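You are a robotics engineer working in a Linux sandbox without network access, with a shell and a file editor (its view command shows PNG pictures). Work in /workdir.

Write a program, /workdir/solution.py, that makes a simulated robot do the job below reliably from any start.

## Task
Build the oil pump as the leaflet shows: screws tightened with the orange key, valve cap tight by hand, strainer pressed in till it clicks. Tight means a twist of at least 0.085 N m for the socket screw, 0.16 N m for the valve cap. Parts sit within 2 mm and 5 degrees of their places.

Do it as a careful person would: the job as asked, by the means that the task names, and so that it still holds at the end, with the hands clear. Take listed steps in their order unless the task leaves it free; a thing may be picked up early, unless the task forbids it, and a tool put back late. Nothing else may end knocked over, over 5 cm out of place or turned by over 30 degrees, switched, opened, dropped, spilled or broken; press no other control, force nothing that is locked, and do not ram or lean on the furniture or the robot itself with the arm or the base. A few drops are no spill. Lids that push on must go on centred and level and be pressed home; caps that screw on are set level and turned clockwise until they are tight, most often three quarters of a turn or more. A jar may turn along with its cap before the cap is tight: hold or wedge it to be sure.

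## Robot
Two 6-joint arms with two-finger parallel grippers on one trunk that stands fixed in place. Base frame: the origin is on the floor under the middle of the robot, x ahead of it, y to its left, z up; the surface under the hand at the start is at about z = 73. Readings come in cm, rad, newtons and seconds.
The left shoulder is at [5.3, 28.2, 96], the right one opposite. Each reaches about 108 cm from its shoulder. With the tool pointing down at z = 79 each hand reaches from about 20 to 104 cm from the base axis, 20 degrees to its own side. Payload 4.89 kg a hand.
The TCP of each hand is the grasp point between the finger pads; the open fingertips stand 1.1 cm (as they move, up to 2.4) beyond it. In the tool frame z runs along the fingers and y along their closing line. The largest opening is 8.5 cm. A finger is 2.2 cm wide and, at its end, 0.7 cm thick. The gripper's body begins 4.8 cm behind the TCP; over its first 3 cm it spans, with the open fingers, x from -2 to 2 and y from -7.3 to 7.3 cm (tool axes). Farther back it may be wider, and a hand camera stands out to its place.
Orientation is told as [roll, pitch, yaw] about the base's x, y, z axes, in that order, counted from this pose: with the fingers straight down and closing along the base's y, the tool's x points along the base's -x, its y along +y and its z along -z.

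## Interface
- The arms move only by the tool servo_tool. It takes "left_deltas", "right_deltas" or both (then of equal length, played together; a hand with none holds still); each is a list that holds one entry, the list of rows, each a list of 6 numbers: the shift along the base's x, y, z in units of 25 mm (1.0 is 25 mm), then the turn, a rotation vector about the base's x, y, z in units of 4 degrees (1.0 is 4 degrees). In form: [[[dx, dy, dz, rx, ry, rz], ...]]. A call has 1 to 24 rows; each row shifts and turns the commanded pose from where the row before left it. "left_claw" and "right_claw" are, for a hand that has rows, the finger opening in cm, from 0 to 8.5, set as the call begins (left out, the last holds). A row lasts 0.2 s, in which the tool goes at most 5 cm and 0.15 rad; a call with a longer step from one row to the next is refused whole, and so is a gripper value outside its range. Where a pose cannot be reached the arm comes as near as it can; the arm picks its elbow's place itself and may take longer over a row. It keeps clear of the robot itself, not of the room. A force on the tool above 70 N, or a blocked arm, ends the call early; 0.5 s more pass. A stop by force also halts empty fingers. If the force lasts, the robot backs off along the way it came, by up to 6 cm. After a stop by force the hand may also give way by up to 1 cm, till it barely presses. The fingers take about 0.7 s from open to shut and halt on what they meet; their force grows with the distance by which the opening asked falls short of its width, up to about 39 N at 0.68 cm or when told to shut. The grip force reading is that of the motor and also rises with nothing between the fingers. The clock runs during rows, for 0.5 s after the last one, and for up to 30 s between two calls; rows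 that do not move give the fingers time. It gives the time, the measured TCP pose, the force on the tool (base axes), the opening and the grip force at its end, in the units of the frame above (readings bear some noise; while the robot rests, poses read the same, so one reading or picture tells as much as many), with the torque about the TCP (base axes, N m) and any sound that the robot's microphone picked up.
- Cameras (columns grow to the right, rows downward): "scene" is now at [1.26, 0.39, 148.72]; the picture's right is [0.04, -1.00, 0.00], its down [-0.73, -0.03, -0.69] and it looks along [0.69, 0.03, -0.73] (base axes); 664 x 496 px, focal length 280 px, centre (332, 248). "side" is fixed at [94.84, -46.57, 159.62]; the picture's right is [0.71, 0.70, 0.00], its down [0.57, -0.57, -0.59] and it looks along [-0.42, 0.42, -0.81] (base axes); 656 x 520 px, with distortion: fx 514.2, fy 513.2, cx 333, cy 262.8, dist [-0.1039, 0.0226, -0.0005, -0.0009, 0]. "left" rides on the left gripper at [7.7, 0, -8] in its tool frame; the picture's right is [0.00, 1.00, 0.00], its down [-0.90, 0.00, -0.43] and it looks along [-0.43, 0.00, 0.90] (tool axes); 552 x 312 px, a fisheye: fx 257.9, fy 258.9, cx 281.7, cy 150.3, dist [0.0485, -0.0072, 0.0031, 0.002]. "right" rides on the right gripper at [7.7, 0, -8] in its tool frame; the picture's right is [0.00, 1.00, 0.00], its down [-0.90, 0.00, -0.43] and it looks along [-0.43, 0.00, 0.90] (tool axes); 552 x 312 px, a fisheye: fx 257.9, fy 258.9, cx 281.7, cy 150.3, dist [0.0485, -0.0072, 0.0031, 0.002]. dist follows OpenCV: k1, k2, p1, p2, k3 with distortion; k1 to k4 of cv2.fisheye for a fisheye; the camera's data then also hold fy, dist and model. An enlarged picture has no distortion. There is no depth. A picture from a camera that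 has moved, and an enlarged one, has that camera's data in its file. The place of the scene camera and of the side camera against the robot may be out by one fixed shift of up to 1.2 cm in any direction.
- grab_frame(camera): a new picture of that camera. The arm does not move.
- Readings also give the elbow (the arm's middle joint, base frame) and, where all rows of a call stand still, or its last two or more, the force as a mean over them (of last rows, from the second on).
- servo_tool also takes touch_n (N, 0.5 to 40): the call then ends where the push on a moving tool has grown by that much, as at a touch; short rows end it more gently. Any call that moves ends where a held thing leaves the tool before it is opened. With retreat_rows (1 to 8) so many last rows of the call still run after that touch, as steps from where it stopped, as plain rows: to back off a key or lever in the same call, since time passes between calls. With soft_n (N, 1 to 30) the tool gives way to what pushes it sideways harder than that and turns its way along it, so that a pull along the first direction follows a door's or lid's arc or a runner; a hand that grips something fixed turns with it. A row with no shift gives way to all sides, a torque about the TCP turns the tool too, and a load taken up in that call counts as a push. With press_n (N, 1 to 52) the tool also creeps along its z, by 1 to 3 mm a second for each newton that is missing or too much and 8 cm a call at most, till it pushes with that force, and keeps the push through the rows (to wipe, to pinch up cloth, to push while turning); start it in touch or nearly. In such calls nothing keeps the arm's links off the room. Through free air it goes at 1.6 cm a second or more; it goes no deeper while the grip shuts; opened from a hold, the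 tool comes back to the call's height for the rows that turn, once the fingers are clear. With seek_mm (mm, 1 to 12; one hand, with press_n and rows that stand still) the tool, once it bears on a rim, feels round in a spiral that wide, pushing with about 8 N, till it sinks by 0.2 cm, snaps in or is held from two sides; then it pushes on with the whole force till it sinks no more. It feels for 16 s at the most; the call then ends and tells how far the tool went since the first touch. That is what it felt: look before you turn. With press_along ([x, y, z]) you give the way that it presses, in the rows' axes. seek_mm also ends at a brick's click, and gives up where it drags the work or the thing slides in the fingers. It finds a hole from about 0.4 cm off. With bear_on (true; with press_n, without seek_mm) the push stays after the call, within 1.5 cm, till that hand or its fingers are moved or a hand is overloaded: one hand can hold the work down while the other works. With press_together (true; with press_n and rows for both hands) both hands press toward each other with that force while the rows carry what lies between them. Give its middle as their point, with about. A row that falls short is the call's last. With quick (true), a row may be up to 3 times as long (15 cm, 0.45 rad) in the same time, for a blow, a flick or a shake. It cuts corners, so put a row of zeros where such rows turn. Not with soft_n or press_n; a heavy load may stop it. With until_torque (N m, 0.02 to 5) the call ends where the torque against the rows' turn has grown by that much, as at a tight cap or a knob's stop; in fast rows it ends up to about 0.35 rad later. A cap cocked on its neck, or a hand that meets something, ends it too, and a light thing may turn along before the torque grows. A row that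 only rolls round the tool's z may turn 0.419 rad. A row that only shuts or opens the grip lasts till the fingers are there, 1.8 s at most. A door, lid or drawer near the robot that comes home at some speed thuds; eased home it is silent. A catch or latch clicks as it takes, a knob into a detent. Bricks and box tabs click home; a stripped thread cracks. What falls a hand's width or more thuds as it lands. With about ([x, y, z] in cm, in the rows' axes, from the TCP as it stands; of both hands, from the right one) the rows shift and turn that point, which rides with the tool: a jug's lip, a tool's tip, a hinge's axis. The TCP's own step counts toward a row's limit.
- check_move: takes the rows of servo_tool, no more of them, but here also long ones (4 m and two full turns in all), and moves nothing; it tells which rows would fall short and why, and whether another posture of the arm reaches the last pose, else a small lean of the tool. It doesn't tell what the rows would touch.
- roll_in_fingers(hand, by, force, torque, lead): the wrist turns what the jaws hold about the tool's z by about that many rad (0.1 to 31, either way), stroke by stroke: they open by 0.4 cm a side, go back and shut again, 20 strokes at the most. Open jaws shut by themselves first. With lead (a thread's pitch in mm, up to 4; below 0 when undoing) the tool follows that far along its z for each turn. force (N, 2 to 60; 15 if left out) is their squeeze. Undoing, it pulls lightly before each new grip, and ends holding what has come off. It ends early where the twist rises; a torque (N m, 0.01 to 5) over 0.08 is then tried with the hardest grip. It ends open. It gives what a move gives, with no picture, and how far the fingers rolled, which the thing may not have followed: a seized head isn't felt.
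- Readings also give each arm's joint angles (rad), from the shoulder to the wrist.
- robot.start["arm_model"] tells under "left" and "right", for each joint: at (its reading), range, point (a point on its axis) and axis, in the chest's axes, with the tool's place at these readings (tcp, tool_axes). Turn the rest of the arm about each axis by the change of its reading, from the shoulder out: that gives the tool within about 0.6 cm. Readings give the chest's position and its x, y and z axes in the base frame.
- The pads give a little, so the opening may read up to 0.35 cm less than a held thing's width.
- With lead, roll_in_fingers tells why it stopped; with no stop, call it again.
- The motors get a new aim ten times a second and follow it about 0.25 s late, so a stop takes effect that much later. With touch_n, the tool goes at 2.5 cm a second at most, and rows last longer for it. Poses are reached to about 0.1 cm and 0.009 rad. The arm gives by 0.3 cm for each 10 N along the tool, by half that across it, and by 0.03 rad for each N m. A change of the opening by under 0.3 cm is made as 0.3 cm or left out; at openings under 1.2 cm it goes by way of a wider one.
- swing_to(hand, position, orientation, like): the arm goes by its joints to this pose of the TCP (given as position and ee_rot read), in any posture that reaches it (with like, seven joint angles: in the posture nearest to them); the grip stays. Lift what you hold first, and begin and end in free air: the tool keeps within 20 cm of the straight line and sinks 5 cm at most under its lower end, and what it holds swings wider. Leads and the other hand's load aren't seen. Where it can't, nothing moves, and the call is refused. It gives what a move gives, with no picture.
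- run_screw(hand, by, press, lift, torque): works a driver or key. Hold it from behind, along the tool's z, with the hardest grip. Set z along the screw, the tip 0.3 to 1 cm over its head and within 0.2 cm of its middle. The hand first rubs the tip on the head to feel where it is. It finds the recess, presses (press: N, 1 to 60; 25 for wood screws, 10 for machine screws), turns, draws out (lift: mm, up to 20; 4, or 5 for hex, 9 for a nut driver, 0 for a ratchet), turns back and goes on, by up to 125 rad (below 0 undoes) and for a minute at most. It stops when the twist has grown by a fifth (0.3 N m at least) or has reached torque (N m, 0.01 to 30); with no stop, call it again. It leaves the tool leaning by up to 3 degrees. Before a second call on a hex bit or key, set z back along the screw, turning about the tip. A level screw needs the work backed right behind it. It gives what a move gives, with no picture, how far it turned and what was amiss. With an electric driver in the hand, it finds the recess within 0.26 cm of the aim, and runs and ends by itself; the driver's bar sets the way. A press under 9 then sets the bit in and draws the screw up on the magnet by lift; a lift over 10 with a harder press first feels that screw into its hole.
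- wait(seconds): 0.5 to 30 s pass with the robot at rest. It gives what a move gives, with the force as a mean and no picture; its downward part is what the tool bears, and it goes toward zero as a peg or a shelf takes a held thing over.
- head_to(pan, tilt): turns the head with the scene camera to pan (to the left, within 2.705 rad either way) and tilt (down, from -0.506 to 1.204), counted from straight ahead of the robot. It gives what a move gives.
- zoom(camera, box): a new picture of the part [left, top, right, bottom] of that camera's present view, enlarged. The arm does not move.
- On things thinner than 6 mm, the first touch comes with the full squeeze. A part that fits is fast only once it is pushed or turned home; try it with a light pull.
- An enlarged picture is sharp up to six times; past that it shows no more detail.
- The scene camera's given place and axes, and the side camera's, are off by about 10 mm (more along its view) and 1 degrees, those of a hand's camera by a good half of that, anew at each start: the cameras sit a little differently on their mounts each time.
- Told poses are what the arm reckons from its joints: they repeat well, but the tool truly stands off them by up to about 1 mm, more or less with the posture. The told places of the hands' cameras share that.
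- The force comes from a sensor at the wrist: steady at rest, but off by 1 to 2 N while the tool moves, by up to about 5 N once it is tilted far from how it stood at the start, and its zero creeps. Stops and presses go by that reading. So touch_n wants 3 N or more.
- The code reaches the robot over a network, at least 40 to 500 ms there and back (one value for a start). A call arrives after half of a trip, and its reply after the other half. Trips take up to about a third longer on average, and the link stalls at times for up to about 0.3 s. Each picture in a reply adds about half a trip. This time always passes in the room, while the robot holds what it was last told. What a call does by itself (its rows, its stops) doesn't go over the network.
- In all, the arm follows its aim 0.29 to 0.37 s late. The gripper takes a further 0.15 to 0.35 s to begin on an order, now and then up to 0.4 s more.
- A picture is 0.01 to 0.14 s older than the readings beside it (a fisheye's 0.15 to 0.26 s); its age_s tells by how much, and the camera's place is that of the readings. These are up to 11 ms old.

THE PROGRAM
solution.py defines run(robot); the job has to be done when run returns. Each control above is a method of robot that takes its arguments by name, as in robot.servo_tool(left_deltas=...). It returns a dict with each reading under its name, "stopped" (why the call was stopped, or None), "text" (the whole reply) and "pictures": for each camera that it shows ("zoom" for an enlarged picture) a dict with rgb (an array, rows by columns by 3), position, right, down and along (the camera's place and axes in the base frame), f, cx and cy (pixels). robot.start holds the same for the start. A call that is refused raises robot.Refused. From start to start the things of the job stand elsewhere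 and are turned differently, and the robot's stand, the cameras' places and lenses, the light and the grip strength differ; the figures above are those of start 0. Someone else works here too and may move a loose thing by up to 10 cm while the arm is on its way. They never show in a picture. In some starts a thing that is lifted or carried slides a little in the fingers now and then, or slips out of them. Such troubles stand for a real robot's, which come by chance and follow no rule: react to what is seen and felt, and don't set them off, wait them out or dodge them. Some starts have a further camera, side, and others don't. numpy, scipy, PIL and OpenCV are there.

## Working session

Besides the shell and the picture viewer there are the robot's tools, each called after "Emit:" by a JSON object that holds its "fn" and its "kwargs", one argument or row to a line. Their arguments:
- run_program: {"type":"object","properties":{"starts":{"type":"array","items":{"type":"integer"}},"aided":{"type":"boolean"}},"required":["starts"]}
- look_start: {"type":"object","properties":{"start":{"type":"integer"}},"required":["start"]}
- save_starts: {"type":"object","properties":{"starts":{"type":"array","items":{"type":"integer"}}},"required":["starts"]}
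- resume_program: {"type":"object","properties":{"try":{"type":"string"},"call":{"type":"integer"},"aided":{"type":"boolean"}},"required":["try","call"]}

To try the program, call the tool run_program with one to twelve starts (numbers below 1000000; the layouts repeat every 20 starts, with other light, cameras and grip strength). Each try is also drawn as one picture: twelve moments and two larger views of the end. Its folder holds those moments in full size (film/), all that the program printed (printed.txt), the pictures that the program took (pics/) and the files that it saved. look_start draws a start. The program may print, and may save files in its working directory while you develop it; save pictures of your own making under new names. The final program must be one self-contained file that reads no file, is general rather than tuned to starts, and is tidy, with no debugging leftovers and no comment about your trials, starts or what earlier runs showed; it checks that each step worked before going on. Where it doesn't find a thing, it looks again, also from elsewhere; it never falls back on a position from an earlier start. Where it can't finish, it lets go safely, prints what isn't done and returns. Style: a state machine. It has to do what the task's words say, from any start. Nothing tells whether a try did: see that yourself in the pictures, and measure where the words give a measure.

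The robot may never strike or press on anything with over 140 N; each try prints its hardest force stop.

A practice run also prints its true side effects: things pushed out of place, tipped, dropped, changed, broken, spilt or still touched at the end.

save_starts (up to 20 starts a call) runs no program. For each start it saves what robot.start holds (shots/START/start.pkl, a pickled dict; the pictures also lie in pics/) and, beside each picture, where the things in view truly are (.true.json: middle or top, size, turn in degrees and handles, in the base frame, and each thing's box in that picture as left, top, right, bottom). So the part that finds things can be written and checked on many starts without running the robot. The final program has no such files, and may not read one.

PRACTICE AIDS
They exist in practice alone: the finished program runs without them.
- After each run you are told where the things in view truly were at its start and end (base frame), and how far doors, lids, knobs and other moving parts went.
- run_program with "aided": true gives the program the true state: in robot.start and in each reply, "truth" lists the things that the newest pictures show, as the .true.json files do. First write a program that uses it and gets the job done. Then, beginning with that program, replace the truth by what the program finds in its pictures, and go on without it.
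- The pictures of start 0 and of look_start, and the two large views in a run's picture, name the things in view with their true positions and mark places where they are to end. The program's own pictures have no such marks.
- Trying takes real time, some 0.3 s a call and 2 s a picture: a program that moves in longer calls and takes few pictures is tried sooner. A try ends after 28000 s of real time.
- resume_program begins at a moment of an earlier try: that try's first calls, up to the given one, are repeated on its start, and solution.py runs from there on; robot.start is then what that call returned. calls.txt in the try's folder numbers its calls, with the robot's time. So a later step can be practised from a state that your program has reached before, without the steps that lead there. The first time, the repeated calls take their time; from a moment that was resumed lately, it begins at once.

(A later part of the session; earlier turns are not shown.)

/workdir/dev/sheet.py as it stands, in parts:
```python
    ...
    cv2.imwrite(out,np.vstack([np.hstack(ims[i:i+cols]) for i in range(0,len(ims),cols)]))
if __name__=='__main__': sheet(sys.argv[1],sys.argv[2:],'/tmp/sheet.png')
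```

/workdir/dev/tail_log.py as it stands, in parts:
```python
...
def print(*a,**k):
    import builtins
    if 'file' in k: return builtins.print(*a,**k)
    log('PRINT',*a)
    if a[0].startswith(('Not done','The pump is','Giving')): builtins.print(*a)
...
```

```bash
cd /workdir; cat src/j_fitter.py; head -c 1500 keep/022_start225/calls.txt; ls keep/022_start225/pics | head -8
```

```text
# ------------------------------------------------------------- fitting parts

SCREW_TORQUE = 0.16
CAP_TORQUE = 0.24
CAP_PITCH_MM = 1.5
GEAR_PITCH = 2 * np.pi / 10


class Way(enum.Enum):
    SLIDE = 'slides home'
    MESH = 'slides home once its teeth mesh'
    DRIVE = 'tightens a screw'
    SCREW_ON = 'is screwed on by hand'
    CLICK = 'is pressed till it clicks'


class Step(collections.namedtuple('Step', 'title kind way base at mouth rest home push')):
    """One step of the leaflet.

    at is the place on the base. The heights over the table are those of the part's lower end: where it
    first meets the base, where it rests when lowered, and where it ends. push is the force that seats it.
    """

    @property
    def turns_freely(self):
        return self.kind.shape.round or self.way is Way.DRIVE

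    @property
    def leeway(self):
        """How far over its rest a lowered part may stay: a gear whose teeth are in, or the key, settles by itself."""
        return 1.15 if self.way is Way.MESH or self.base == 'post' else 0.35


STOW_KEY = Step('key back in its post', KINDS['key'], Way.SLIDE, 'post', (0, 0), 4.9, BOARD_TOP, BOARD_TOP, 0)
STEPS = (
    Step('long gear', KINDS['long gear'], Way.MESH, 'pump', GEAR_SEATS[0], FACE, 2.0, 2.0, 6),
    Step('short gear', KINDS['short gear'], Way.MESH, 'pump', GEAR_SEATS[1], FACE, 2.0, 2.0, 6),
    *(Step(f'pin {n}', KINDS['pin'], Way.SLIDE, 'pump', at, FACE, 3.6, 3.6, 12) for n, at in enumerate(PIN_HOLES, 1)),
    Step('cover', KINDS['cover'], Way.SLIDE, 'pump', (0, 0), 8.4, FACE, FACE, 12),
    *(Step(f'screw {n}', KINDS['screw'], Way.SLIDE, 'pump', at, 5.4, 4.55, 4.55, 0)
      for n, at in enumerate(SCREW_HOLES, 1)),
    *(Step(f'screw {n} tight', KINDS['key'], Way.DRIVE, 'pump', at, 6.5, 5.65, 5.65, 10)
      for n, at in enumerate(SCREW_HOLES, 1)),
    STOW_KEY,
    Step('plunger', KINDS['plunger'], Way.SLIDE, 'pump', VALVE, 6.0, 2.8, 2.8, 0),
    Step('spring', KINDS['spring'], Way.SLIDE, 'pump', VALVE, 7.2, 4.2, 4.2, 0),
    Step('valve cap', KINDS['cap'], Way.SCREW_ON, 'pump', VALVE, 7.4, 5.8, 5.25, 8),
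    Step('strainer', KINDS['strainer'], Way.CLICK, 'pump', INLET, 5.6, 5.45, 4.4, 0))


class Fitter:
    """Brings a held part to its place, fits it there and checks it."""

    def __init__(self, bench):
        self.bench, self.link = bench, bench.link
        self.turned = collections.Counter()

    def place(self, step, height, yaw=0.0):
        """The step's part, upright over its place."""
        return Body(step.kind.shape, self.bench.things[step.base].T @ pose(rot(yaw * Z), (*step.at, height)))

    def offset(self, step, part):
        """Where a part's lower end is, counted from the table under its place."""
        return apply(inv(self.place(step, 0).T), part.T[:3, 3])

    def entered(self, step, part):
        x, y, z = self.offset(step, part)
        return step.way is not Way.DRIVE and np.hypot(x, y) < 0.3 and z < step.mouth - 0.4 and part.axis[2] > 0.99

    def within_reach(self, arm, step):
        """Whether the arm can bring the step's part to where it ends."""
        step = STOW_KEY if step.way is Way.DRIVE else step
        over = apply(self.place(step, CRUISE - TABLE_TOP).T, (step.kind.top[1] + 4) * Z)
        return arm.links(arm.posed(over)) is not None

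    def fitted_parts(self):
        return [self.bench.things[name] for name in self.bench.fitted]

    def sight_base(self, arm, step, blockers):
        """The pump or the post as the arm's camera shows it, or None if it is not near where it was."""
        base = self.bench.things[step.base]
        view = arm.close_view(base.middle, 9 if step.base == 'pump' else 4)
        seen, agree = fit(base, [view], 0.3, blockers + self.fitted_parts(), give=(0.3, 0.3, 0.01, 1e-4, 1e-4, 0.02))
        return seen if agree > 0.3 else None

    def look_at_base(self, arm, step, blockers):
        """Corrects where the pump or the post stands; tells whether it was seen."""
        seen = self.sight_base(arm, step, blockers)
        if seen:
            self.bench.place(step.base, seen)
        return bool(seen)

    def look_at_load(self, arm, step):
        """Corrects how the load sits by the hand's own camera; returns by how far, or infinity if it has slid more.

        Of the key this camera sees the handle alone, which tells of a slide but not where the tip is.
        """
        view, turn = arm.load_view(arm), 0.05 / arm.load.shape.reach

        def look(slides):
            return best_fit([arm.slid_load(*slide) for slide in slides], [view], 0.25,
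                            give=(0.2, 0.05, 0.08, 0.3 * turn, turn, 0.01), about=(step.kind.top[1] + 0.4) * Z)

        evidence, seen = look([(0, 0, 0)])
        better, _ = look([(0, 0.4, 0), (0, 0.8, 0), (0, -0.4, 0), (0.5, 0, 0), (-0.5, 0, 0), (0, 0, 1), (0, 0, -1)])
        if evidence < max(0.3, better - 0.22):
            return np.inf
        change = float(np.linalg.norm((seen.T - arm.load.T)[:3, 3]))
        if seen.shape is KEY:
            return 0.5 * change
        arm.load = seen
        return change

    def over(self, step):
        """The height at which a part is brought to its place."""
        return max(step.mouth + 1.5, CRUISE - TABLE_TOP + 0.5)

    def measure(self, holder, step):
        """Holds the load over its place, and notes how it sits as the other hand's camera sees it from the side.

        Both cameras look at the base as well, which takes out their errors against each other.
        """
        bench, watcher = self.bench, self.bench.other(holder)
        place = self.place(step, self.over(step) + 0.5).T[:3, 3]
        for azimuth, pitch in itertools.product((1.25, 0.95, 1.55, 0.65, 1.85, 0.3), (0.7, 0.9, 1.1)):
            way = bearing(-watcher.sign * azimuth)
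            post = bench.facing(watcher, place, 28, frame(way * np.cos(pitch) - Z * np.sin(pitch), -Z))
            shows = [pose(axes, place - axes @ holder.load.T[:3, 3])
                     for axes in (frame(-Z, sign * np.cross(way, Z)) for sign in (-1, 1))]
            show = min(shows, key=lambda T: abs(holder.spin(T)))
            show = moved(show, (place[2] - bench.lowest(holder, show)) * Z)
            if (bench.room(watcher, post, FULL_OPEN, alone=True) > 1.5 and bench.room(holder, show, alone=True) > 0.5
                    and bench.room_between(watcher, post, show, FULL_OPEN) > 2.5):
                break
        else:
            raise NoWay('the hands cannot face each other')
        bench.rest(watcher)
        bench.travel(holder, show)
        self.look_at_base(holder, step, [holder.held])
        bench.travel(watcher, post, FULL_OPEN)
        base = bench.things[step.base]
        seen = self.sight_base(watcher, step, [holder.held, holder.fingers]) or base
        view = watcher.load_view(holder, (seen.T - base.T)[:3, 3])
        bench.rest(watcher)
        evidence, load = sight_load(holder, [view], 0.02)
        if evidence < 0.3:
            raise Setback('the part cannot be made out in the hand')
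        holder.load = load

    def offer(self, arm, step, tolerance, wary):
        """Holds the load just over its place; tells whether it sat in the fingers as it was taken to."""
        bench = self.bench

        def tool(height, yaw):
            return self.place(step, height, yaw).T @ inv(arm.load.T)

        def worth(yaw):
            T = tool(step.rest, yaw)
            return min(bench.room(arm, T, arm.opening + 1, loaded=False, alone=True), 1) - 0.15 * abs(arm.spin(T))

        yaw = max(spread(0, 2 * np.pi, 0.18) if step.turns_freely else [0], key=worth)
        if worth(yaw) == -np.inf and step.kind.twin is not None:
            yaw = np.pi
        bench.rest(bench.other(arm))
        bench.travel(arm, tool(self.over(step), yaw))
        for height in (step.mouth + 0.7, step.mouth + 0.5):
            if not self.look_at_base(arm, step, [arm.held]) and wary:
                raise BaseMoved(f'the {step.base} is not where it was')
            if self.look_at_load(arm, step) > tolerance:
                return False
            if bench.creep(arm, tool(height, yaw), 5) > 0.3:
                raise Setback('the part met something over its place')
        return True

    def push(self, arm, force, rows=3):
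        self.link.play({arm: []}, rest=rows, press_n=force)

    def seek(self, arm):
        self.link.play({arm: []}, rest=3, press_n=8, seek_mm=3)

    def sinks(self, arm, step):
        """Lowers the load till it touches; tells whether it has come far enough down."""
        above = self.offset(step, arm.held)[2] - step.rest
        self.bench.creep(arm, moved(arm.pose, -max(above + 0.25, 0.1) * Z), 4, 0.1)
        return self.offset(step, arm.held)[2] < step.rest + step.leeway

    def hop(self, arm, start, share):
        """Lifts a gear off the teeth that it has met, and turns it from the start by a share of a tooth."""
        self.bench.creep(arm, moved(arm.pose, 0.4 * Z), 10)
        T = turned(start, share * GEAR_PITCH * Z, apply(start, arm.load.middle))
        self.bench.creep(arm, moved(T, (arm.pose - start)[2, 3] * Z), 10)

    def straighten(self, arm):
        """Eases a load that sits cocked in its place, and sets it upright."""
        if angle(arm.held.axis, Z) > 0.04:
            self.bench.creep(arm, moved(squared(arm.held).T @ inv(arm.load.T), 0.25 * Z), 10)

    def lower(self, arm, step):
        """Lowers the load into its place, feeling for the way in."""
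        shares = (0.33, -0.33, 0.17, -0.17, 0.5) if step.way is Way.MESH else ()
        remedies = [functools.partial(self.hop, arm, arm.pose, share) for share in shares]
        for remedy in remedies + [functools.partial(self.seek, arm)] * 2:
            if self.sinks(arm, step):
                return
            remedy()
        if not self.sinks(arm, step):
            raise Setback('the part does not go in')

    def drive(self, arm, step):
        """Turns a screw for a while and draws the key out; tells whether the screw is tight."""
        reply = self.link.call('run_screw', hand=arm.side, by=45, press=step.push, lift=5, torque=SCREW_TORQUE)
        self.turned[step] += reply.get('turned', 0)
        stopped, depth = reply['stopped'] or '', self.offset(step, arm.held)[2]
        if self.bench.creep(arm, arm.pose @ shift(z=-1.6), 10, 0.3) > 0.5:
            raise Setback('the key sticks in the screw')
        if ('twist' in stopped or 'torque' in stopped) and (self.turned[step] > 24 or depth < step.home + 0.2):
            return True
        if stopped or reply.get('turned', 0) < 2:
            raise NoTurn(f'the screw did not turn on: {stopped or "too slow"}')
        return False

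    def screw_on(self, arm, step):
        """Turns the cap till it is tight; one that binds early is undone again."""
        def roll(by):
            return self.link.call('roll_in_fingers', hand=arm.side, by=by, force=15, torque=CAP_TORQUE,
                                  lead=np.sign(by) * CAP_PITCH_MM)

        for _ in range(4):
            reply = roll(16)
            self.turned[step] += reply.get('fingers rolled', 0)
            if reply['stopped']:
                break
        if 'twist' not in (reply['stopped'] or ''):
            raise Setback('the cap does not get tight')
        if self.turned[step] < 10:
            roll(-self.turned.pop(step) - 4)
            raise Setback('the cap binds on its thread')

    def press_in(self, arm, step, clicks):
        """Pushes ever harder till one more click is heard than so many; tells whether it was."""
        def on_the_rim():
            return self.link.clicks == clicks and self.offset(step, arm.held)[2] > step.home + 0.7

        self.push(arm, 12, 5)
        if on_the_rim():
            self.seek(arm)
        for force in (19, 25):
            if self.link.clicks == clicks:
                self.push(arm, force, 5)
        if on_the_rim():
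            raise Setback('the part does not go in')
        return self.link.clicks > clicks

    def press_on(self, arm, step, clicks):
        """Pushes on the part's top with shut fingers."""
        top = apply(self.place(step, step.rest).T, step.kind.shape.high[2] * Z)
        T = pose(arm.pose[:3, :3], top + fingertip(0) * Z)
        self.bench.creep(arm, moved(T, 1.5 * Z), 5)
        arm.grip(0)
        self.bench.creep(arm, moved(T, -1.5 * Z), 4, 0.2)
        for force in (25, 33, 42):
            if self.link.clicks == clicks:
                self.push(arm, force, 5)
        self.bench.creep(arm, moved(T, 4 * Z), 40)
        arm.grip(FULL_OPEN)
        return self.link.clicks > clicks

    def inspect(self, step, views):
        """The part as the pictures show it at or over its place; returns (evidence, body)."""
        guesses = [self.place(step, step.home + rise) for rise in (0, -0.4, 0.5, 1.0, 1.6)]
        blockers = [self.bench.things[step.base], *self.fitted_parts()]
        return best_fit(guesses, views, 0.25, blockers, give=(0.05, 0.05, 0.3, 0.02, 0.02, 0.02))

    def at_home(self, step, part):
        """Whether a part is at its place within the error of the pictures; the key need only stand in its post."""
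        x, y, z = self.offset(step, part)
        aside, along = (0.6, 0.7) if step.base == 'post' else (0.25, 0.3)
        return np.hypot(x, y) < aside and -along - 0.4 * (part.shape is SCREW) < z - step.home < along
1 2.2 s servo_tool
2 2.5 s grab_frame
3 3.0 s grab_frame
4 6.8 s servo_tool
5 9.3 s servo_tool
6 9.7 s zoom
7 13.2 s servo_tool
8 13.7 s zoom
9 17.2 s servo_tool
10 17.6 s zoom
11 21.1 s servo_tool
12 21.4 s zoom
13 25.0 s servo_tool
14 25.3 s zoom
15 28.0 s servo_tool
16 28.3 s zoom
17 31.1 s servo_tool
18 31.4 s zoom
19 33.8 s servo_tool
20 34.1 s zoom
21 36.4 s servo_tool
22 36.7 s zoom
23 39.0 s servo_tool
24 39.3 s zoom
25 42.8 s servo_tool
26 43.1 s zoom
27 45.4 s servo_tool
28 45.7 s zoom
29 48.0 s servo_tool
30 48.4 s zoom
31 56.8 s servo_tool
32 61.1 s servo_tool
33 61.4 s zoom
34 65.0 s servo_tool
35 65.3 s zoom
36 68.9 s servo_tool
37 69.2 s zoom
38 72.8 s servo_tool
39 73.1 s zoom
40 76.7 s servo_tool
41 77.0 s zoom
42 79.6 s servo_tool
43 79.9 s zoom
44 82.7 s servo_tool
45 83.0 s zoom
46 85.6 s servo_tool
47 85.9 s zoom
48 88.3 s servo_tool
49 88.6 s zoom
50 91.0 s servo_tool
51 91.3 s zoom
52 94.6 s servo_tool
53 94.9 s zoom
54 104.2 s servo_tool
55 104.5 s grab_frame
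56 105.0 s zoom
57 105.5 s zoom
58 106.0 s zoom
59 106.4 s zoom
60 109.2 s servo_tool
61 109.5 s grab_frame
62 110.0 s zoom
63 110.5 s zoom
64 111.0 s zoom
65 111.5 s zoom
66 114.8 s servo_tool
67 118.0 s servo_tool
68 118.3 s grab_frame
69 118.8 s zoom
70 119.3 s zoom
71 119.8 s zoom
72 120.2 s zoom
73 123.0 s servo_tool
74 123.3 s grab_frame
75 123.8 s zoom
76 124.2 s zoom
77 124.7 s zoom
78 125.2 s zoom
79 158.6 s servo_tool
80 158.9 s zoom
81 161.3 s servo_tool
82 161.6 s zoom
83 164.0 s servo000_left.json
000_left.png
000_right.json
000_right.png
000_scene.json
000_scene.png
000_side.json
000_side.png
```

```bash
cd /workdir; cat src/g_grips.py src/e_search.py
```

```text
# --------------------------------------------------------------------- grips

class Kind:
    """A kind of part.

    count: how many there are. sure: the evidence from which it counts as seen.
    blob: the stuff and radius by which it shows from afar, and how far its middle may be from there.
    top: the width, and the height of the fingertips on it, for a grip along its axis.
    flank: the width, the lower and upper end of the stretch, and its distance from the axis, for a grip
    from the side that leaves the top to the other hand. twin: a turn after which it looks the same.
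    """

    def __init__(self, name, shape, count, sure, blob, top, flank, twin=None):
        self.name, self.shape, self.count, self.sure = name, shape, count, sure
        self.blob, self.top, self.flank, self.twin = blob, top, flank, twin

    def twins(self, body):
        if self.twin is None:
            return [body]
        return [body, body.at(body.T @ turned(pose(), np.pi * self.twin, self.shape.middle))]


KINDS = {kind.name: kind for kind in (
    Kind('long gear', LONG_GEAR, 1, 0.6, ('grey', 1.6, 1.9), (1.2, 4.2), (3.4, 1.1, 2.9, 0)),
    Kind('short gear', SHORT_GEAR, 1, 0.56, ('grey', 1.6, 1.6), (1.2, 2.85), (3.4, 1.1, 2.45, 0)),
    Kind('plunger', PLUNGER, 1, 0.6, ('steel', 0.6, 1.4), (0.6, 3.35), (1.2, 0.1, 1.8, 0)),
    Kind('spring', SPRING, 1, 0.8, ('red', 0.7, 1.1), (1.06, 2.1), (1.06, 0.0, 1.8, 0), twin=X),
    Kind('cap', CAP, 1, 0.7, ('brass', 1.5, 1.3), (3.0, 1.3), (3.0, 0.0, 1.05, 0)),
    Kind('strainer', STRAINER, 1, 0.54, ('grey', 1.9, 1.7), (4.2, 2.65), (2.0, 1.2, 2.25, 0)),
    Kind('cover', COVER, 1, 0.75, ('green', 3.2, 2.5), (5.6, 0.12), (5.6, 0.0, 1.0, 2.5)),
    Kind('pin', PIN, 2, 0.72, ('brass', 0.55, 0.85), (0.8, 1.5), (0.8, 0.1, 1.2, 0), twin=X),
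    Kind('screw', SCREW, 3, 0.65, ('black', 0.55, 0.8), (1.0, 1.36), (0.58, 0.08, 1.1, 0)),
    Kind('key', KEY, 1, 0.75, ('orange', 1.5, 5.2), (1.6, 7.4), (0.54, 4.2, 6.8, 0), twin=Z))}
LOOKALIKES = {'long gear': 'short gear', 'short gear': 'long gear'}


class Style(enum.Enum):
    TOP = 'along its axis, fit for setting it in'
    FLANK = 'from the side, fit for handing it over'
    ROUGH = 'anyhow, fit only for laying it elsewhere'


class Grip(collections.namedtuple('Grip', 'style body G width opening worth deeper', defaults=(0, 0))):
    """A way to take a body.

    G is the tool's pose in the body's frame, and opening the width to come with. The fingertips go on
    by deeper if the surface under the body lets them.
    """

    @property
    def T(self):
        return self.body.T @ self.G

    def flipped(self):
        return self._replace(G=self.G @ np.diag([-1.0, -1.0, 1.0, 1.0]))


def pinch(width, point, ahead, closing, depth=0.0, across=0.0):
    """The tool pose at which a point lies between the pads, so deep behind their ends and so far off their middle."""
    axes = np.column_stack([np.cross(closing, ahead), closing, ahead])
    return pose(axes, point - axes @ (across, 0, fingertip(width) - depth))


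def sideways(slant, roll):
    """The ways ahead and of closing for a hand that comes at an upright axis from the side."""
    return -bearing(roll, np.pi - slant), bearing(roll - np.pi / 2)


def top_grips(kind, body):
    width, tips = kind.top
    if body.axis[2] > 0.4:
        spins = spread(0, np.pi, 0.17) if kind.shape.round else [np.pi / 2]
        asides = (0, -1.7, 1.7) if kind.shape is COVER else [0]
        for spin, aside, short in itertools.product(spins, asides, (0, 0.15, 0.3)):
            G = pinch(width, np.array([aside, 0, tips + short]), -Z, bearing(spin))
            yield G, width, -3 * short - 0.3 * abs(aside), 0


def flank_grips(kind, body):
    width, low, limit, aside = kind.flank
    least_depth, full_depth = (0.4, 1.2) if kind.shape is KEY else (0, 0.7)
    up = body.T[2, :3]
    rolls = (0, np.pi) if aside else np.arctan2(up[1], up[0]) + np.linspace(0, 2 * np.pi, 28, endpoint=False)
    for slant, depth in itertools.product(np.radians([90, 101, 112, 78, 62, 45]), (1.0, 0.6, 0.44, 0.32, 0.22)):
        height = limit - depth * (np.cos(slant) + np.sin(slant)) + min(0, (1.3 + depth) * np.cos(slant))
        G = pinch(width, np.array([aside, 0, height]), *sideways(slant, 0), depth, depth - PAD_HALF_WIDTH)
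        line = apply(inv(G), grid([aside], [0], spread(low, limit, 0.05))[0, 0])
        held = 0.05 * np.sum((np.abs(line[:, 0]) < PAD_HALF_WIDTH - 0.05) & (line[:, 2] < fingertip(width) - 0.1))
        worth = min(held, 1) + 1.5 * min(depth, 0.3 + 0.2 * width) - 0.6 * abs(slant - np.pi / 2)
        for roll in rolls:
            rolled = pose(rot(roll * Z)) @ G
            lean = angle(rolled[:3, 2], -up)
            if held > 0.4 and lean < 1.15 and depth > least_depth:
                yield rolled, width, worth - 0.3 * lean, max(full_depth - depth, 0) * (slant > 1.3)


def rough_grips(kind, body):
    spots = [(x, 0, 9.4) for x in (-2.4, 2.4)] if kind.shape is KEY else [kind.shape.middle]
    flat = np.arctan2(body.axis[1], body.axis[0]) if kind.shape.round else heading(body.T)
    for spot, turn in itertools.product(apply(body.T, spots), np.linspace(0, np.pi, 12, endpoint=False)):
        closing, points = bearing(flat + turn), apply(body.T, kind.shape.surface(0.2)) - spot
        between = points[np.abs(points @ np.cross(closing, Z)) < PAD_HALF_WIDTH + 0.9] @ closing
        low, high = between.min(), between.max()
        if high - low < FULL_OPEN - 1.2:
            for lean, depth, across in itertools.product((0, -0.3, 0.3, -0.6, 0.6, -0.85, 0.85), (0.8, 0.45, 0.3, 0.15),
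                                                         (0, -0.5, 0.5, -0.85, 0.85)):
                T = pinch(high - low, spot + closing * (low + high) / 2, rot(lean * closing) @ -Z,
                          closing, depth, across)
                askew = abs(np.sin(2 * turn)) + 0.3 * abs(np.cos(turn))
                worth = 2 * min(depth, 0.5) - 0.5 * abs(across) - 0.3 * abs(lean) - 0.6 * askew
                yield inv(body.T) @ T, high - low, worth, max(0.6 - depth, 0)


def ranked_grips(bench, arm, name, kind, style, clutter, tried):
    """The grips of one style for which the fingertips have room, the best first."""
    source = {Style.TOP: top_grips, Style.FLANK: flank_grips, Style.ROUGH: rough_grips}[style]
    grips = [Grip(style, body, G, width, width + play, worth - cost, deeper)
             for body in kind.twins(bench.things[name]) for G, width, worth, deeper in source(kind, body)
             for play, cost in ((1.2, 0), (0.6, 0.3))]

    def ends(opening, back=0.0):
        return np.array([apply(grip.T, finger_ends(round(opening(grip), 2)) - back * Z) for grip in grips])

    def room(opening, back=0.0):
        return bench.clearance(ends(opening, back), [name], 1.0).min(1)

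    for test in (lambda: room(lambda grip: grip.width) - 0.02,
                 lambda: room(lambda grip: grip.opening) - 0.02,
                 lambda: bench.things[name].distance(ends(lambda grip: grip.width + 0.25)).min(1)):
        grips = grips and list(itertools.compress(grips, test() > 0))
    if not grips:
        return []
    scores = (3 * np.minimum(room(lambda grip: grip.opening, 0.25), 0.3)
              + 1.5 * np.minimum(room(lambda grip: grip.opening, 0.6), 0.6))
    for index, grip in enumerate(grips):
        T = grip.T
        x, y, z = apply(inv(T), clutter).T
        caught = ((np.abs(x) < PAD_HALF_WIDTH + 0.1) & (np.abs(y) < grip.opening / 2 + 0.8)
                  & (z < fingertip(grip.width) + 0.25))
        repeats = sum(abs(T[:3, 1] @ other[:3, 1]) > 0.99 and T[:3, 2] @ other[:3, 2] > 0.99 for other in tried)
        scores[index] += grip.worth - min(0.1 * caught.sum(), 1.5) - 0.7 * repeats - 0.1 * abs(np.sin(arm.spin(T)))
    return [grips[index] for index in np.argsort(-scores)]


def feasible(bench, arm, name, grip, destination=None):
    """Whether the whole arm has room for a grip, and for bringing the part to its destination with it."""
    def room(back, opening):
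        return bench.room(arm, grip.T @ shift(z=-back), opening, [name], alone=True)

    points, radii = hand_balls(round(grip.width + 0.25, 1))
    return (room(0, grip.opening) > 0 and room(0, grip.width) > 0 and room(1.5, grip.opening) > 0.1
            and bench.room(arm, grip.T @ shift(z=-STANDOFF), grip.opening, alone=True) > 0.1
            and bench.room_between(arm, grip.T @ shift(z=-STANDOFF), bench.other(arm).home, grip.opening) > 2
            and (grip.body.distance(apply(grip.T, points)) - radii).min() > -0.05
            and (destination is None or bench.room(arm, destination @ grip.G, grip.opening, alone=True) > -0.3))


# -------------------------------------------------------------------- search

class Patch:
    """The part of a view around a point, resampled so that a shape has a standard size in it."""

    def __init__(self, view, shape, centre, span):
        self.shape, self.eye, self.scale = shape, view.eye, 26 / shape.reach
        self.axes, self.far = frame(centre - view.eye), np.linalg.norm(centre - view.eye)
        self.span = int(span * self.scale) + 1
        self.half = self.span + 42
        line = np.arange(-self.half, self.half + 1) / self.scale
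        pixels = view.project(centre + grid(line, line) @ self.axes[:, :2].T)
        blur = max(0.3, 0.6 * np.linalg.norm(pixels[self.half, self.half] - pixels[self.half, self.half + 1]))
        clear = view.within(pixels) & (view.sample(view.silhouette(filter(None, [view.hand])), pixels) == 0)
        self.shown = clear[self.half - 20:self.half + 21, self.half - 20:self.half + 21].mean()

        tones = cv2.GaussianBlur(view.sample(cv2.GaussianBlur(view.tones, (0, 0), blur), pixels), (0, 0), 0.8)
        down, right = np.gradient(tones, axis=(0, 1))
        power = (down ** 2 + right ** 2).sum(2) + 0.009 ** 2
        maps = {'straight': (down ** 2 - right ** 2).sum(2) / power, 'slanted': 2 * (down * right).sum(2) / power}
        maps.update({s.stuff: view.sample(view.likeness(s.stuff), pixels) for s in shape.solids})
        size = 2 * self.span + 1
        self.windows = {
            name: sliding_window_view(cv2.GaussianBlur(np.float32(image * clear), (0, 0), 0.7), (size, size))
            for name, image in maps.items()}

    def place(self, points):
        c = (points - self.eye) @ self.axes
        return c[..., :2] / c[..., 2:] * self.far * self.scale

    def gather(self, name, points):
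        index = np.clip(self.place(points).round().astype(int) + 42, 0, 84)
        return self.windows[name][index[:, 0], index[:, 1]]

    def scores(self, axes, middle):
        """How well the shape, turned so, matches at each shift in the picture."""
        if self.shape.round:
            axes = frame(axes[:, 2], self.eye - middle)
        T = pose(axes, middle - axes @ self.shape.middle)
        (points, tangents), patches = self.shape.look((self.eye - middle) @ axes)
        points, tangents = apply(T, points[::2]), tangents[::2] @ axes.T
        along = self.place(points + 0.01 * tangents) - self.place(points)
        weights = np.linalg.norm(along, axis=1)
        a, b = (along / (weights[:, None] + 1e-9)).T
        edges = (np.tensordot(weights * (b * b - a * a), self.gather('straight', points), 1)
                 - np.tensordot(weights * 2 * a * b, self.gather('slanted', points), 1)) / weights.sum()
        colour = 0.0
        for side, weight in ((0, 1.0), (1, -0.8)):
            samples = [self.gather(name, apply(T, patch[side][::2])) for name, patch in patches.items()]
            colour = colour + weight * np.concatenate(samples).mean(0)
        return edges + 0.6 * colour


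def attitudes(shape, odd=False):
    """The ways in which a part usually lies, or the odd ones in which it may have come to rest."""
    if shape.round:
        tilts = np.radians([0, 14, 28, 45, 63, 78, 90, 104, 122, 145, 180])
        return [frame(bearing(a, tilt)) for tilt in tilts for a in spread(0, 2 * np.pi, 0.25 / max(np.sin(tilt), 0.01))]
    leans = [(tilt, 0) for tilt in (0, 30, 60, 90, 120, 180)]
    if odd:
        leans = itertools.product((22, 46, 68, 95, 158), range(30, 180 if shape is KEY else 360, 30))
    return [rot(a * Z) @ rot(np.radians(tilt) * X) @ rot(np.radians(roll) * Z)
            for tilt, roll in leans for a in spread(0, 2 * np.pi, 0.2)]


def scan(shape, views, centre, span, ground, odd=False, keep=4):
    """Tries a shape in all attitudes near a point, on the ground or on something low; returns the best bodies."""
    patches = [Patch(view, shape, centre, 1.3 * span + 0.4) for view in views if view.within(view.project(centre))]
    patches = [patch for patch in patches if patch.shown > 0.6]
    if not patches:
        return []
    stride = max(0.06 * shape.reach, span / 9)
    line = np.arange(-int(span / stride), int(span / stride) + 1) * stride
    rises = np.arange(0, 1.8, stride)
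    hull, lookups, found = shape.surface(0.5) - shape.middle, {}, []
    for axes in attitudes(shape, odd):
        lift = round((ground - (hull @ axes[2]).min() - centre[2]) / stride)
        if lift not in lookups:
            places = centre + grid(line, line, rises + lift * stride).reshape(-1, 3)
            lookups[lift] = places, [p.place(places).round().astype(int) + p.span + 1 for p in patches]
        places, indices = lookups[lift]
        total = sum(np.pad(patch.scores(axes, centre), 1)[tuple(np.clip(index, 0, 2 * patch.span + 2).T)]
                    for patch, index in zip(patches, indices)) / len(patches)
        found.append((float(total.max()), Body(shape, pose(axes, places[total.argmax()] - axes @ shape.middle))))
    best = []
    for _, body in sorted(found, key=lambda pair: -pair[0]):
        if len(best) < keep and all(
                (angle(body.axis, other.axis) if shape.round else turn_between(body.T, other.T)) > 0.5
                for other in best):
            best.append(body)
    return best


def colour_match(body, views, blockers=()):
    """How far the pictures show the body's colours within its outline and other ones around it."""
    sums, counts = np.zeros(2), np.zeros(2)
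    for view in views:
        axes = frame(body.axis, view.eye - body.middle) if body.shape.round else body.T[:3, :3]
        T = pose(axes, body.T[:3, 3])
        for stuff, sides in body.shape.look((view.eye - body.middle) @ axes)[1].items():
            for side, points in enumerate(sides):
                points = apply(T, points)
                points = points[view.shows(points, blockers)]
                if len(points):
                    sums[side] += view.sample(view.likeness(stuff), view.project(points)[None]).sum()
                    counts[side] += len(points)
    return float(sums / np.maximum(counts, 1) @ (1, -0.8))


def best_fit(guesses, views, slack, blockers=(), **freedom):
    """Fits each guess; returns the evidence of edges and colours for the best one, and that body."""
    found = [(0.0, None)]
    for guess in guesses:
        body, edges = fit(guess, views, slack, blockers, **freedom)
        on_its_head = body.axis[2] < -0.8
        found.append((edges + 0.5 * colour_match(body, views, blockers) - 0.06 * on_its_head, body))
    return max(found, key=lambda pair: pair[0])


def bore_down(cap, views):
    """The cap, turned end for end if the pictures show its bore at the other end."""
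    def bore(body):
        points, tangents = CAP.marks[0]
        votes = 0.0
        for view in views:
            if angle(view.eye - body.middle, -body.axis) < 1.3:
                offsets, weights, _ = view.edge_offsets(apply(body.T, points), tangents @ body.T[:3, :3].T, 0.15)
                votes += np.mean(weights * np.exp(-(offsets / 0.12) ** 2)) - 0.35
        return votes

    return max((cap, cap.at(cap.T @ turned(pose(), np.pi * X, CAP.middle))), key=bore)


def recognise(shape, views, centre, span, ground, blockers=(), hunches=()):
    """The best fitting pose of a shape near a point, as (evidence, body)."""
    slack = 0.13 * shape.reach
    evidence, body = best_fit([*hunches, *scan(shape, views, centre, span, ground)], views, slack, blockers)
    if body and not shape.round and evidence < 0.9:
        evidence, body = best_fit([body, *scan(shape, views, centre, span, ground, odd=True, keep=6)],
                                  views, slack, blockers)
    if body and shape is CAP:
        evidence, body = best_fit([bore_down(body, views)], views, slack, blockers)
    return evidence, body


def blobs(views, stuff, radius, table, known, count):
    """The places on the table where the pictures most agree on a spot of this stuff and size."""
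    eye, ground = np.mean([view.eye for view in views], 0), table.high[2]
    low, high = np.maximum(eye - 42, table.low), np.minimum(eye + 42, table.high)
    level = grid(np.arange(low[0], high[0], 0.3), np.arange(low[1], high[1], 0.3), [ground])[:, :, 0]
    spots = []
    for view in views:
        clear = 1 - view.silhouette([*known, *filter(None, [view.hand])])
        size = 0.75 * radius * np.mean(view.f) / (view.eye[2] - ground)
        down, right = np.gradient(cv2.GaussianBlur(view.likeness(stuff) * clear, (0, 0), size))
        (a, b), (_, c) = np.gradient(down), np.gradient(right)
        spots.append((size ** 2 * np.sqrt(np.maximum(a * c - b * b, 0)) * (a < 0), clear))
    heats = []
    rises = np.arange(0.4, 1.5 + 2 * radius, 0.7)
    for rise in rises:
        total, seen = 0.0, 0.0
        for view, (spot, clear) in zip(views, spots):
            pixels = view.project(level + rise * Z)
            shown = view.within(pixels, 6) * view.sample(clear, pixels)
            total, seen = total + shown * np.sqrt(np.maximum(view.sample(spot, pixels), 0)), seen + shown
        heats.append(total / np.maximum(seen + 0.2, 1.6))
    heat = np.max(heats, 0)
    peaks = np.argwhere((heat == ndimage.maximum_filter(heat, int(2 * (radius + 0.6) / 0.3))) & (heat > 0.1))
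    peaks = sorted(map(tuple, peaks), key=lambda peak: -heat[peak])[:count]
    return [level[peak] + rises[np.argmax([h[peak] for h in heats])] * Z for peak in peaks]


def mat_colour(view, ground):
    """The mat's colour in this camera, taken where it does not gleam."""
    pixels = view.project(grid(np.arange(36.0, 85), np.arange(-45.0, 50), [ground])[:, :, 0])
    logs = np.log(view.sample(cv2.GaussianBlur(view.rgb, (0, 0), 1), pixels)[view.within(pixels)] + 3.0)
    red, green, blue = logs.T
    logs = logs[(green > red) & (green > blue) & (2 * green - red - blue < 0.5)]
    return np.exp(np.median(logs[logs[:, 1] < np.median(logs[:, 1])], 0))


class Plan:
    """The pictures laid on a level plane."""
    STEP = 0.4

    def __init__(self, views, height):
        self.places = grid(np.arange(15, 115, self.STEP), np.arange(-85, 90, self.STEP), [height])[:, :, 0]
        self.layers = []
        for view in views:
            pixels = view.project(self.places)
            shown = view.within(pixels, 8) & (view.sample(view.silhouette([view.hand]), pixels) == 0)
            self.layers.append((view, pixels, shown / np.linalg.norm(self.places - view.eye, axis=-1) ** 4))

    def share(self, stuff):
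        total = sum(weight * view.sample(view.likeness(stuff), pixels) for view, pixels, weight in self.layers)
        return np.float32(total / (sum(weight for _, _, weight in self.layers) + 1e-15))

    def slab(self, image, shape, yaws, ground):
        """Lays the shape's first block where the image is brightest under it and darkest around it."""
        block = shape.solids[0]
        line = np.arange(-50, 51) * self.STEP
        found = []
        for yaw in yaws:
            gap = block.distance(grid(line, line, [block.high[2]])[:, :, 0] @ rot(yaw * Z))
            inside, around = gap < 1e-6, (gap > 0.4) & (gap < 2)
            heat = cv2.filter2D(image, -1, np.float32(inside / inside.sum() - 0.6 * around / around.sum()))
            x, y, _ = self.places[np.unravel_index(heat.argmax(), heat.shape)]
            found.append((float(heat.max()), Body(shape, pose(rot(yaw * Z), (x, y, ground)))))
        return max(found, key=lambda pair: pair[0])
```

```bash
cd /workdir; python - <<'E'
import glob,os
for s in (225,230):
    d=f'keep/022_start{s}'
    calls=[l.split() for l in open(d+'/calls.txt')]
    pics=sorted(os.path.basename(f) for f in glob.glob(d+'/pics/*.png'))
    print(s,len(calls),len(pics),pics[4:14],pics[-3:])
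    print(' '.join(f'{c[0]}{c[3][0]}' + (f'@{float(c[1]):.0f}' if c[3][0]=='z' else '') for c in calls[78:260]))
E
cat keep/022_start225/pics/$(ls keep/022_start225/pics | grep zoom.json | head -1)
```

```text
225 543 210 ['002_left.png', '003_right.png', '007_zoom.png', '010_zoom.png', '012_zoom.png', '015_zoom.png', '017_zoom.png', '020_zoom.png', '022_zoom.png', '025_zoom.png'] ['580_zoom.png', '583_zoom.png', '584_zoom.png']
79s 80z@159 81s 82z@162 83s 84z@164 85s 86s 87z@171 88s 89s 90s 91s 92s 93z@184 94z@185 95s 96z@188 97z@189 98s 99s 100s 101s 102s 103s 104s 105s 106s 107s 108s 109s 110s 111s 112s 113s 114s 115s 116s 117s 118s 119s 120s 121s 122s 123s 124s 125s 126s 127s 128s 129s 130z@275 131z@275 132s 133s 134z@280 135s 136z@282 137s 138z@285 139s 140z@289 141s 142z@292 143s 144z@295 145s 146s 147z@301 148s 149s 150s 151s 152s 153z@315 154z@316 155s 156z@319 157z@320 158s 159s 160s 161s 162s 163s 164s 165z@335 166z@336 167s 168s 169z@343 170s 171z@346 172s 173z@349 174s 175s 176z@355 177s 178s 179s 180s 181s 182w 183s 184s 185s 186g 187z@376 188z@376 189z@377 190z@377 191s 192g 193z@381 194z@381 195z@382 196z@382 197s 198z@392 199s 200z@394 201s 202z@397 203s 204s 205z@403 206s 207s 208s 209s 210s 211z@416 212z@416 213s 214z@420 215z@420 216s 217s 218s 219s 220s 221s 222z@434 223z@434 224s 225s 226z@442 227s 228z@445 229s 230z@447 231s 232s 233z@453 234s 235s 236s 237s 238s 239z@467 240z@468 241s 242z@471 243z@472 244s 245s 246s 247s 248s 249s 250z@485 251z@486 252s 253s 254z@492 255s 256z@495 257s 258z@498 259s 260s
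230 782 253 ['002_left.png', '003_right.png', '007_zoom.png', '010_zoom.png', '012_zoom.png', '015_zoom.png', '017_zoom.png', '020_zoom.png', '022_zoom.png', '024_zoom.png'] ['827_zoom.png', '829_zoom.png', '832_zoom.png']
79z@105 80z@105 81s 82z@133 83s 84z@135 85s 86z@137 87s 88s 89z@143 90w 91s 92s 93s 94z@151 95s 96z@153 97s 98z@155 99s 100s 101z@162 102s 103s 104s 105s 106w 107s 108s 109s 110z@177 111s 112z@179 113s 114z@181 115s 116s 117z@188 118w 119s 120s 121z@194 122s 123z@196 124s 125z@198 126s 127s 128z@204 129s 130s 131s 132s 133w 134s 135s 136s 137z@220 138s 139z@222 140s 141z@224 142s 143s 144z@230 145s 146s 147s 148s 149s 150s 151s 152s 153s 154s 155s 156s 157s 158z@257 159s 160z@259 161s 162z@261 163s 164s 165z@268 166s 167s 168s 169s 170w 171s 172s 173s 174z@284 175s 176z@286 177s 178z@288 179s 180s 181z@295 182s 183s 184s 185s 186w 187s 188s 189s 190z@311 191s 192z@313 193s 194z@315 195s 196s 197z@321 198s 199s 200s 201s 202w 203s 204s 205s 206z@336 207s 208z@338 209s 210z@340 211s 212s 213z@347 214s 215s 216s 217s 218w 219s 220s 221s 222z@363 223s 224z@365 225s 226z@367 227s 228s 229z@374 230s 231s 232s 233s 234w 235s 236s 237s 238z@390 239s 240z@392 241s 242z@394 243s 244s 245z@401 246s 247s 248s 249s 250w 251s 252s 253s 254z@415 255s 256z@418 257s 258z@420 259s 260s
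{"position": [52.91, 13.38, 102.31], "right": [0.0011, 1.0, 0.0053], "down": [0.9399, -0.0029, 0.3415], "along": [0.3415, 0.0047, -0.9399], "f": 504.0, "cx": 279.0, "cy": 357.3, "age_s": 0.232}
```

```bash
cd /workdir; cat > dev/pics_of.py <<'E'
import glob,os,sys,cv2,numpy as np
def table(d):
    calls=[l.split() for l in open(d+'/calls.txt')]
    pics=sorted(glob.glob(d+'/pics/*.png'),key=lambda f:int(os.path.basename(f).split('_')[0]))[4:]
    z=[c for c in calls if c[3] in('zoom','grab_frame')]
    assert len(z)==len(pics),(len(z),len(pics))
    return {int(c[0]):f for c,f in zip(z,pics)}
def sheet(d,ns,w=300,cols=5):
    t=table(d); ims=[]
    for n in ns:
        im=cv2.imread(t[n]); im=cv2.resize(im,(w,int(w*im.shape[0]/im.shape[1])),interpolation=cv2.INTER_AREA)
        c=np.zeros((w,w,3),np.uint8); c[:min(w,im.shape[0])]=im[:w]
        cv2.putText(c,str(n),(3,16),0,0.55,(0,255,255),1); ims.append(c)
    while len(ims)%cols: ims.append(np.zeros((w,w,3),np.uint8))
    return np.vstack([np.hstack(ims[i:i+cols]) for i in range(0,len(ims),cols)])
if __name__=='__main__': cv2.imwrite(sys.argv[1],sheet(sys.argv[2],list(map(int,sys.argv[3:]))))
E
python dev/pics_of.py /tmp/a.png keep/022_start225 93 94 96 97 130 131 134 136 138 140 142 144 147 153 154 156 157 165 166 169; python dev/pics_of.py /tmp/b.png keep/022_start230 82 84 86 89 94 96 98 101 110 112 114 117 121 123 125 128 137 139 141 144; sed -n 97,131p keep/022_start225/calls.txt | tr '\n' ' '
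```

```text
97 188.9 s zoom 98 190.3 s servo_tool 99 194.0 s servo_tool 100 195.6 s servo_tool 101 196.7 s servo_tool 102 198.8 s servo_tool 103 201.0 s servo_tool 104 202.6 s servo_tool 105 203.7 s servo_tool 106 206.8 s servo_tool 107 209.1 s servo_tool 108 210.7 s servo_tool 109 211.8 s servo_tool 110 214.3 s servo_tool 111 216.3 s servo_tool 112 218.0 s servo_tool 113 219.1 s servo_tool 114 221.2 s servo_tool 115 223.4 s servo_tool 116 225.0 s servo_tool 117 226.1 s servo_tool 118 229.2 s servo_tool 119 231.5 s servo_tool 120 233.0 s servo_tool 121 250.5 s servo_tool 122 251.9 s servo_tool 123 253.3 s servo_tool 124 265.3 s servo_tool 125 266.9 s servo_tool 126 268.5 s servo_tool 127 270.0 s servo_tool 128 271.9 s servo_tool 129 274.4 s servo_tool 130 274.8 s zoom 131 275.3 s zoom 
```

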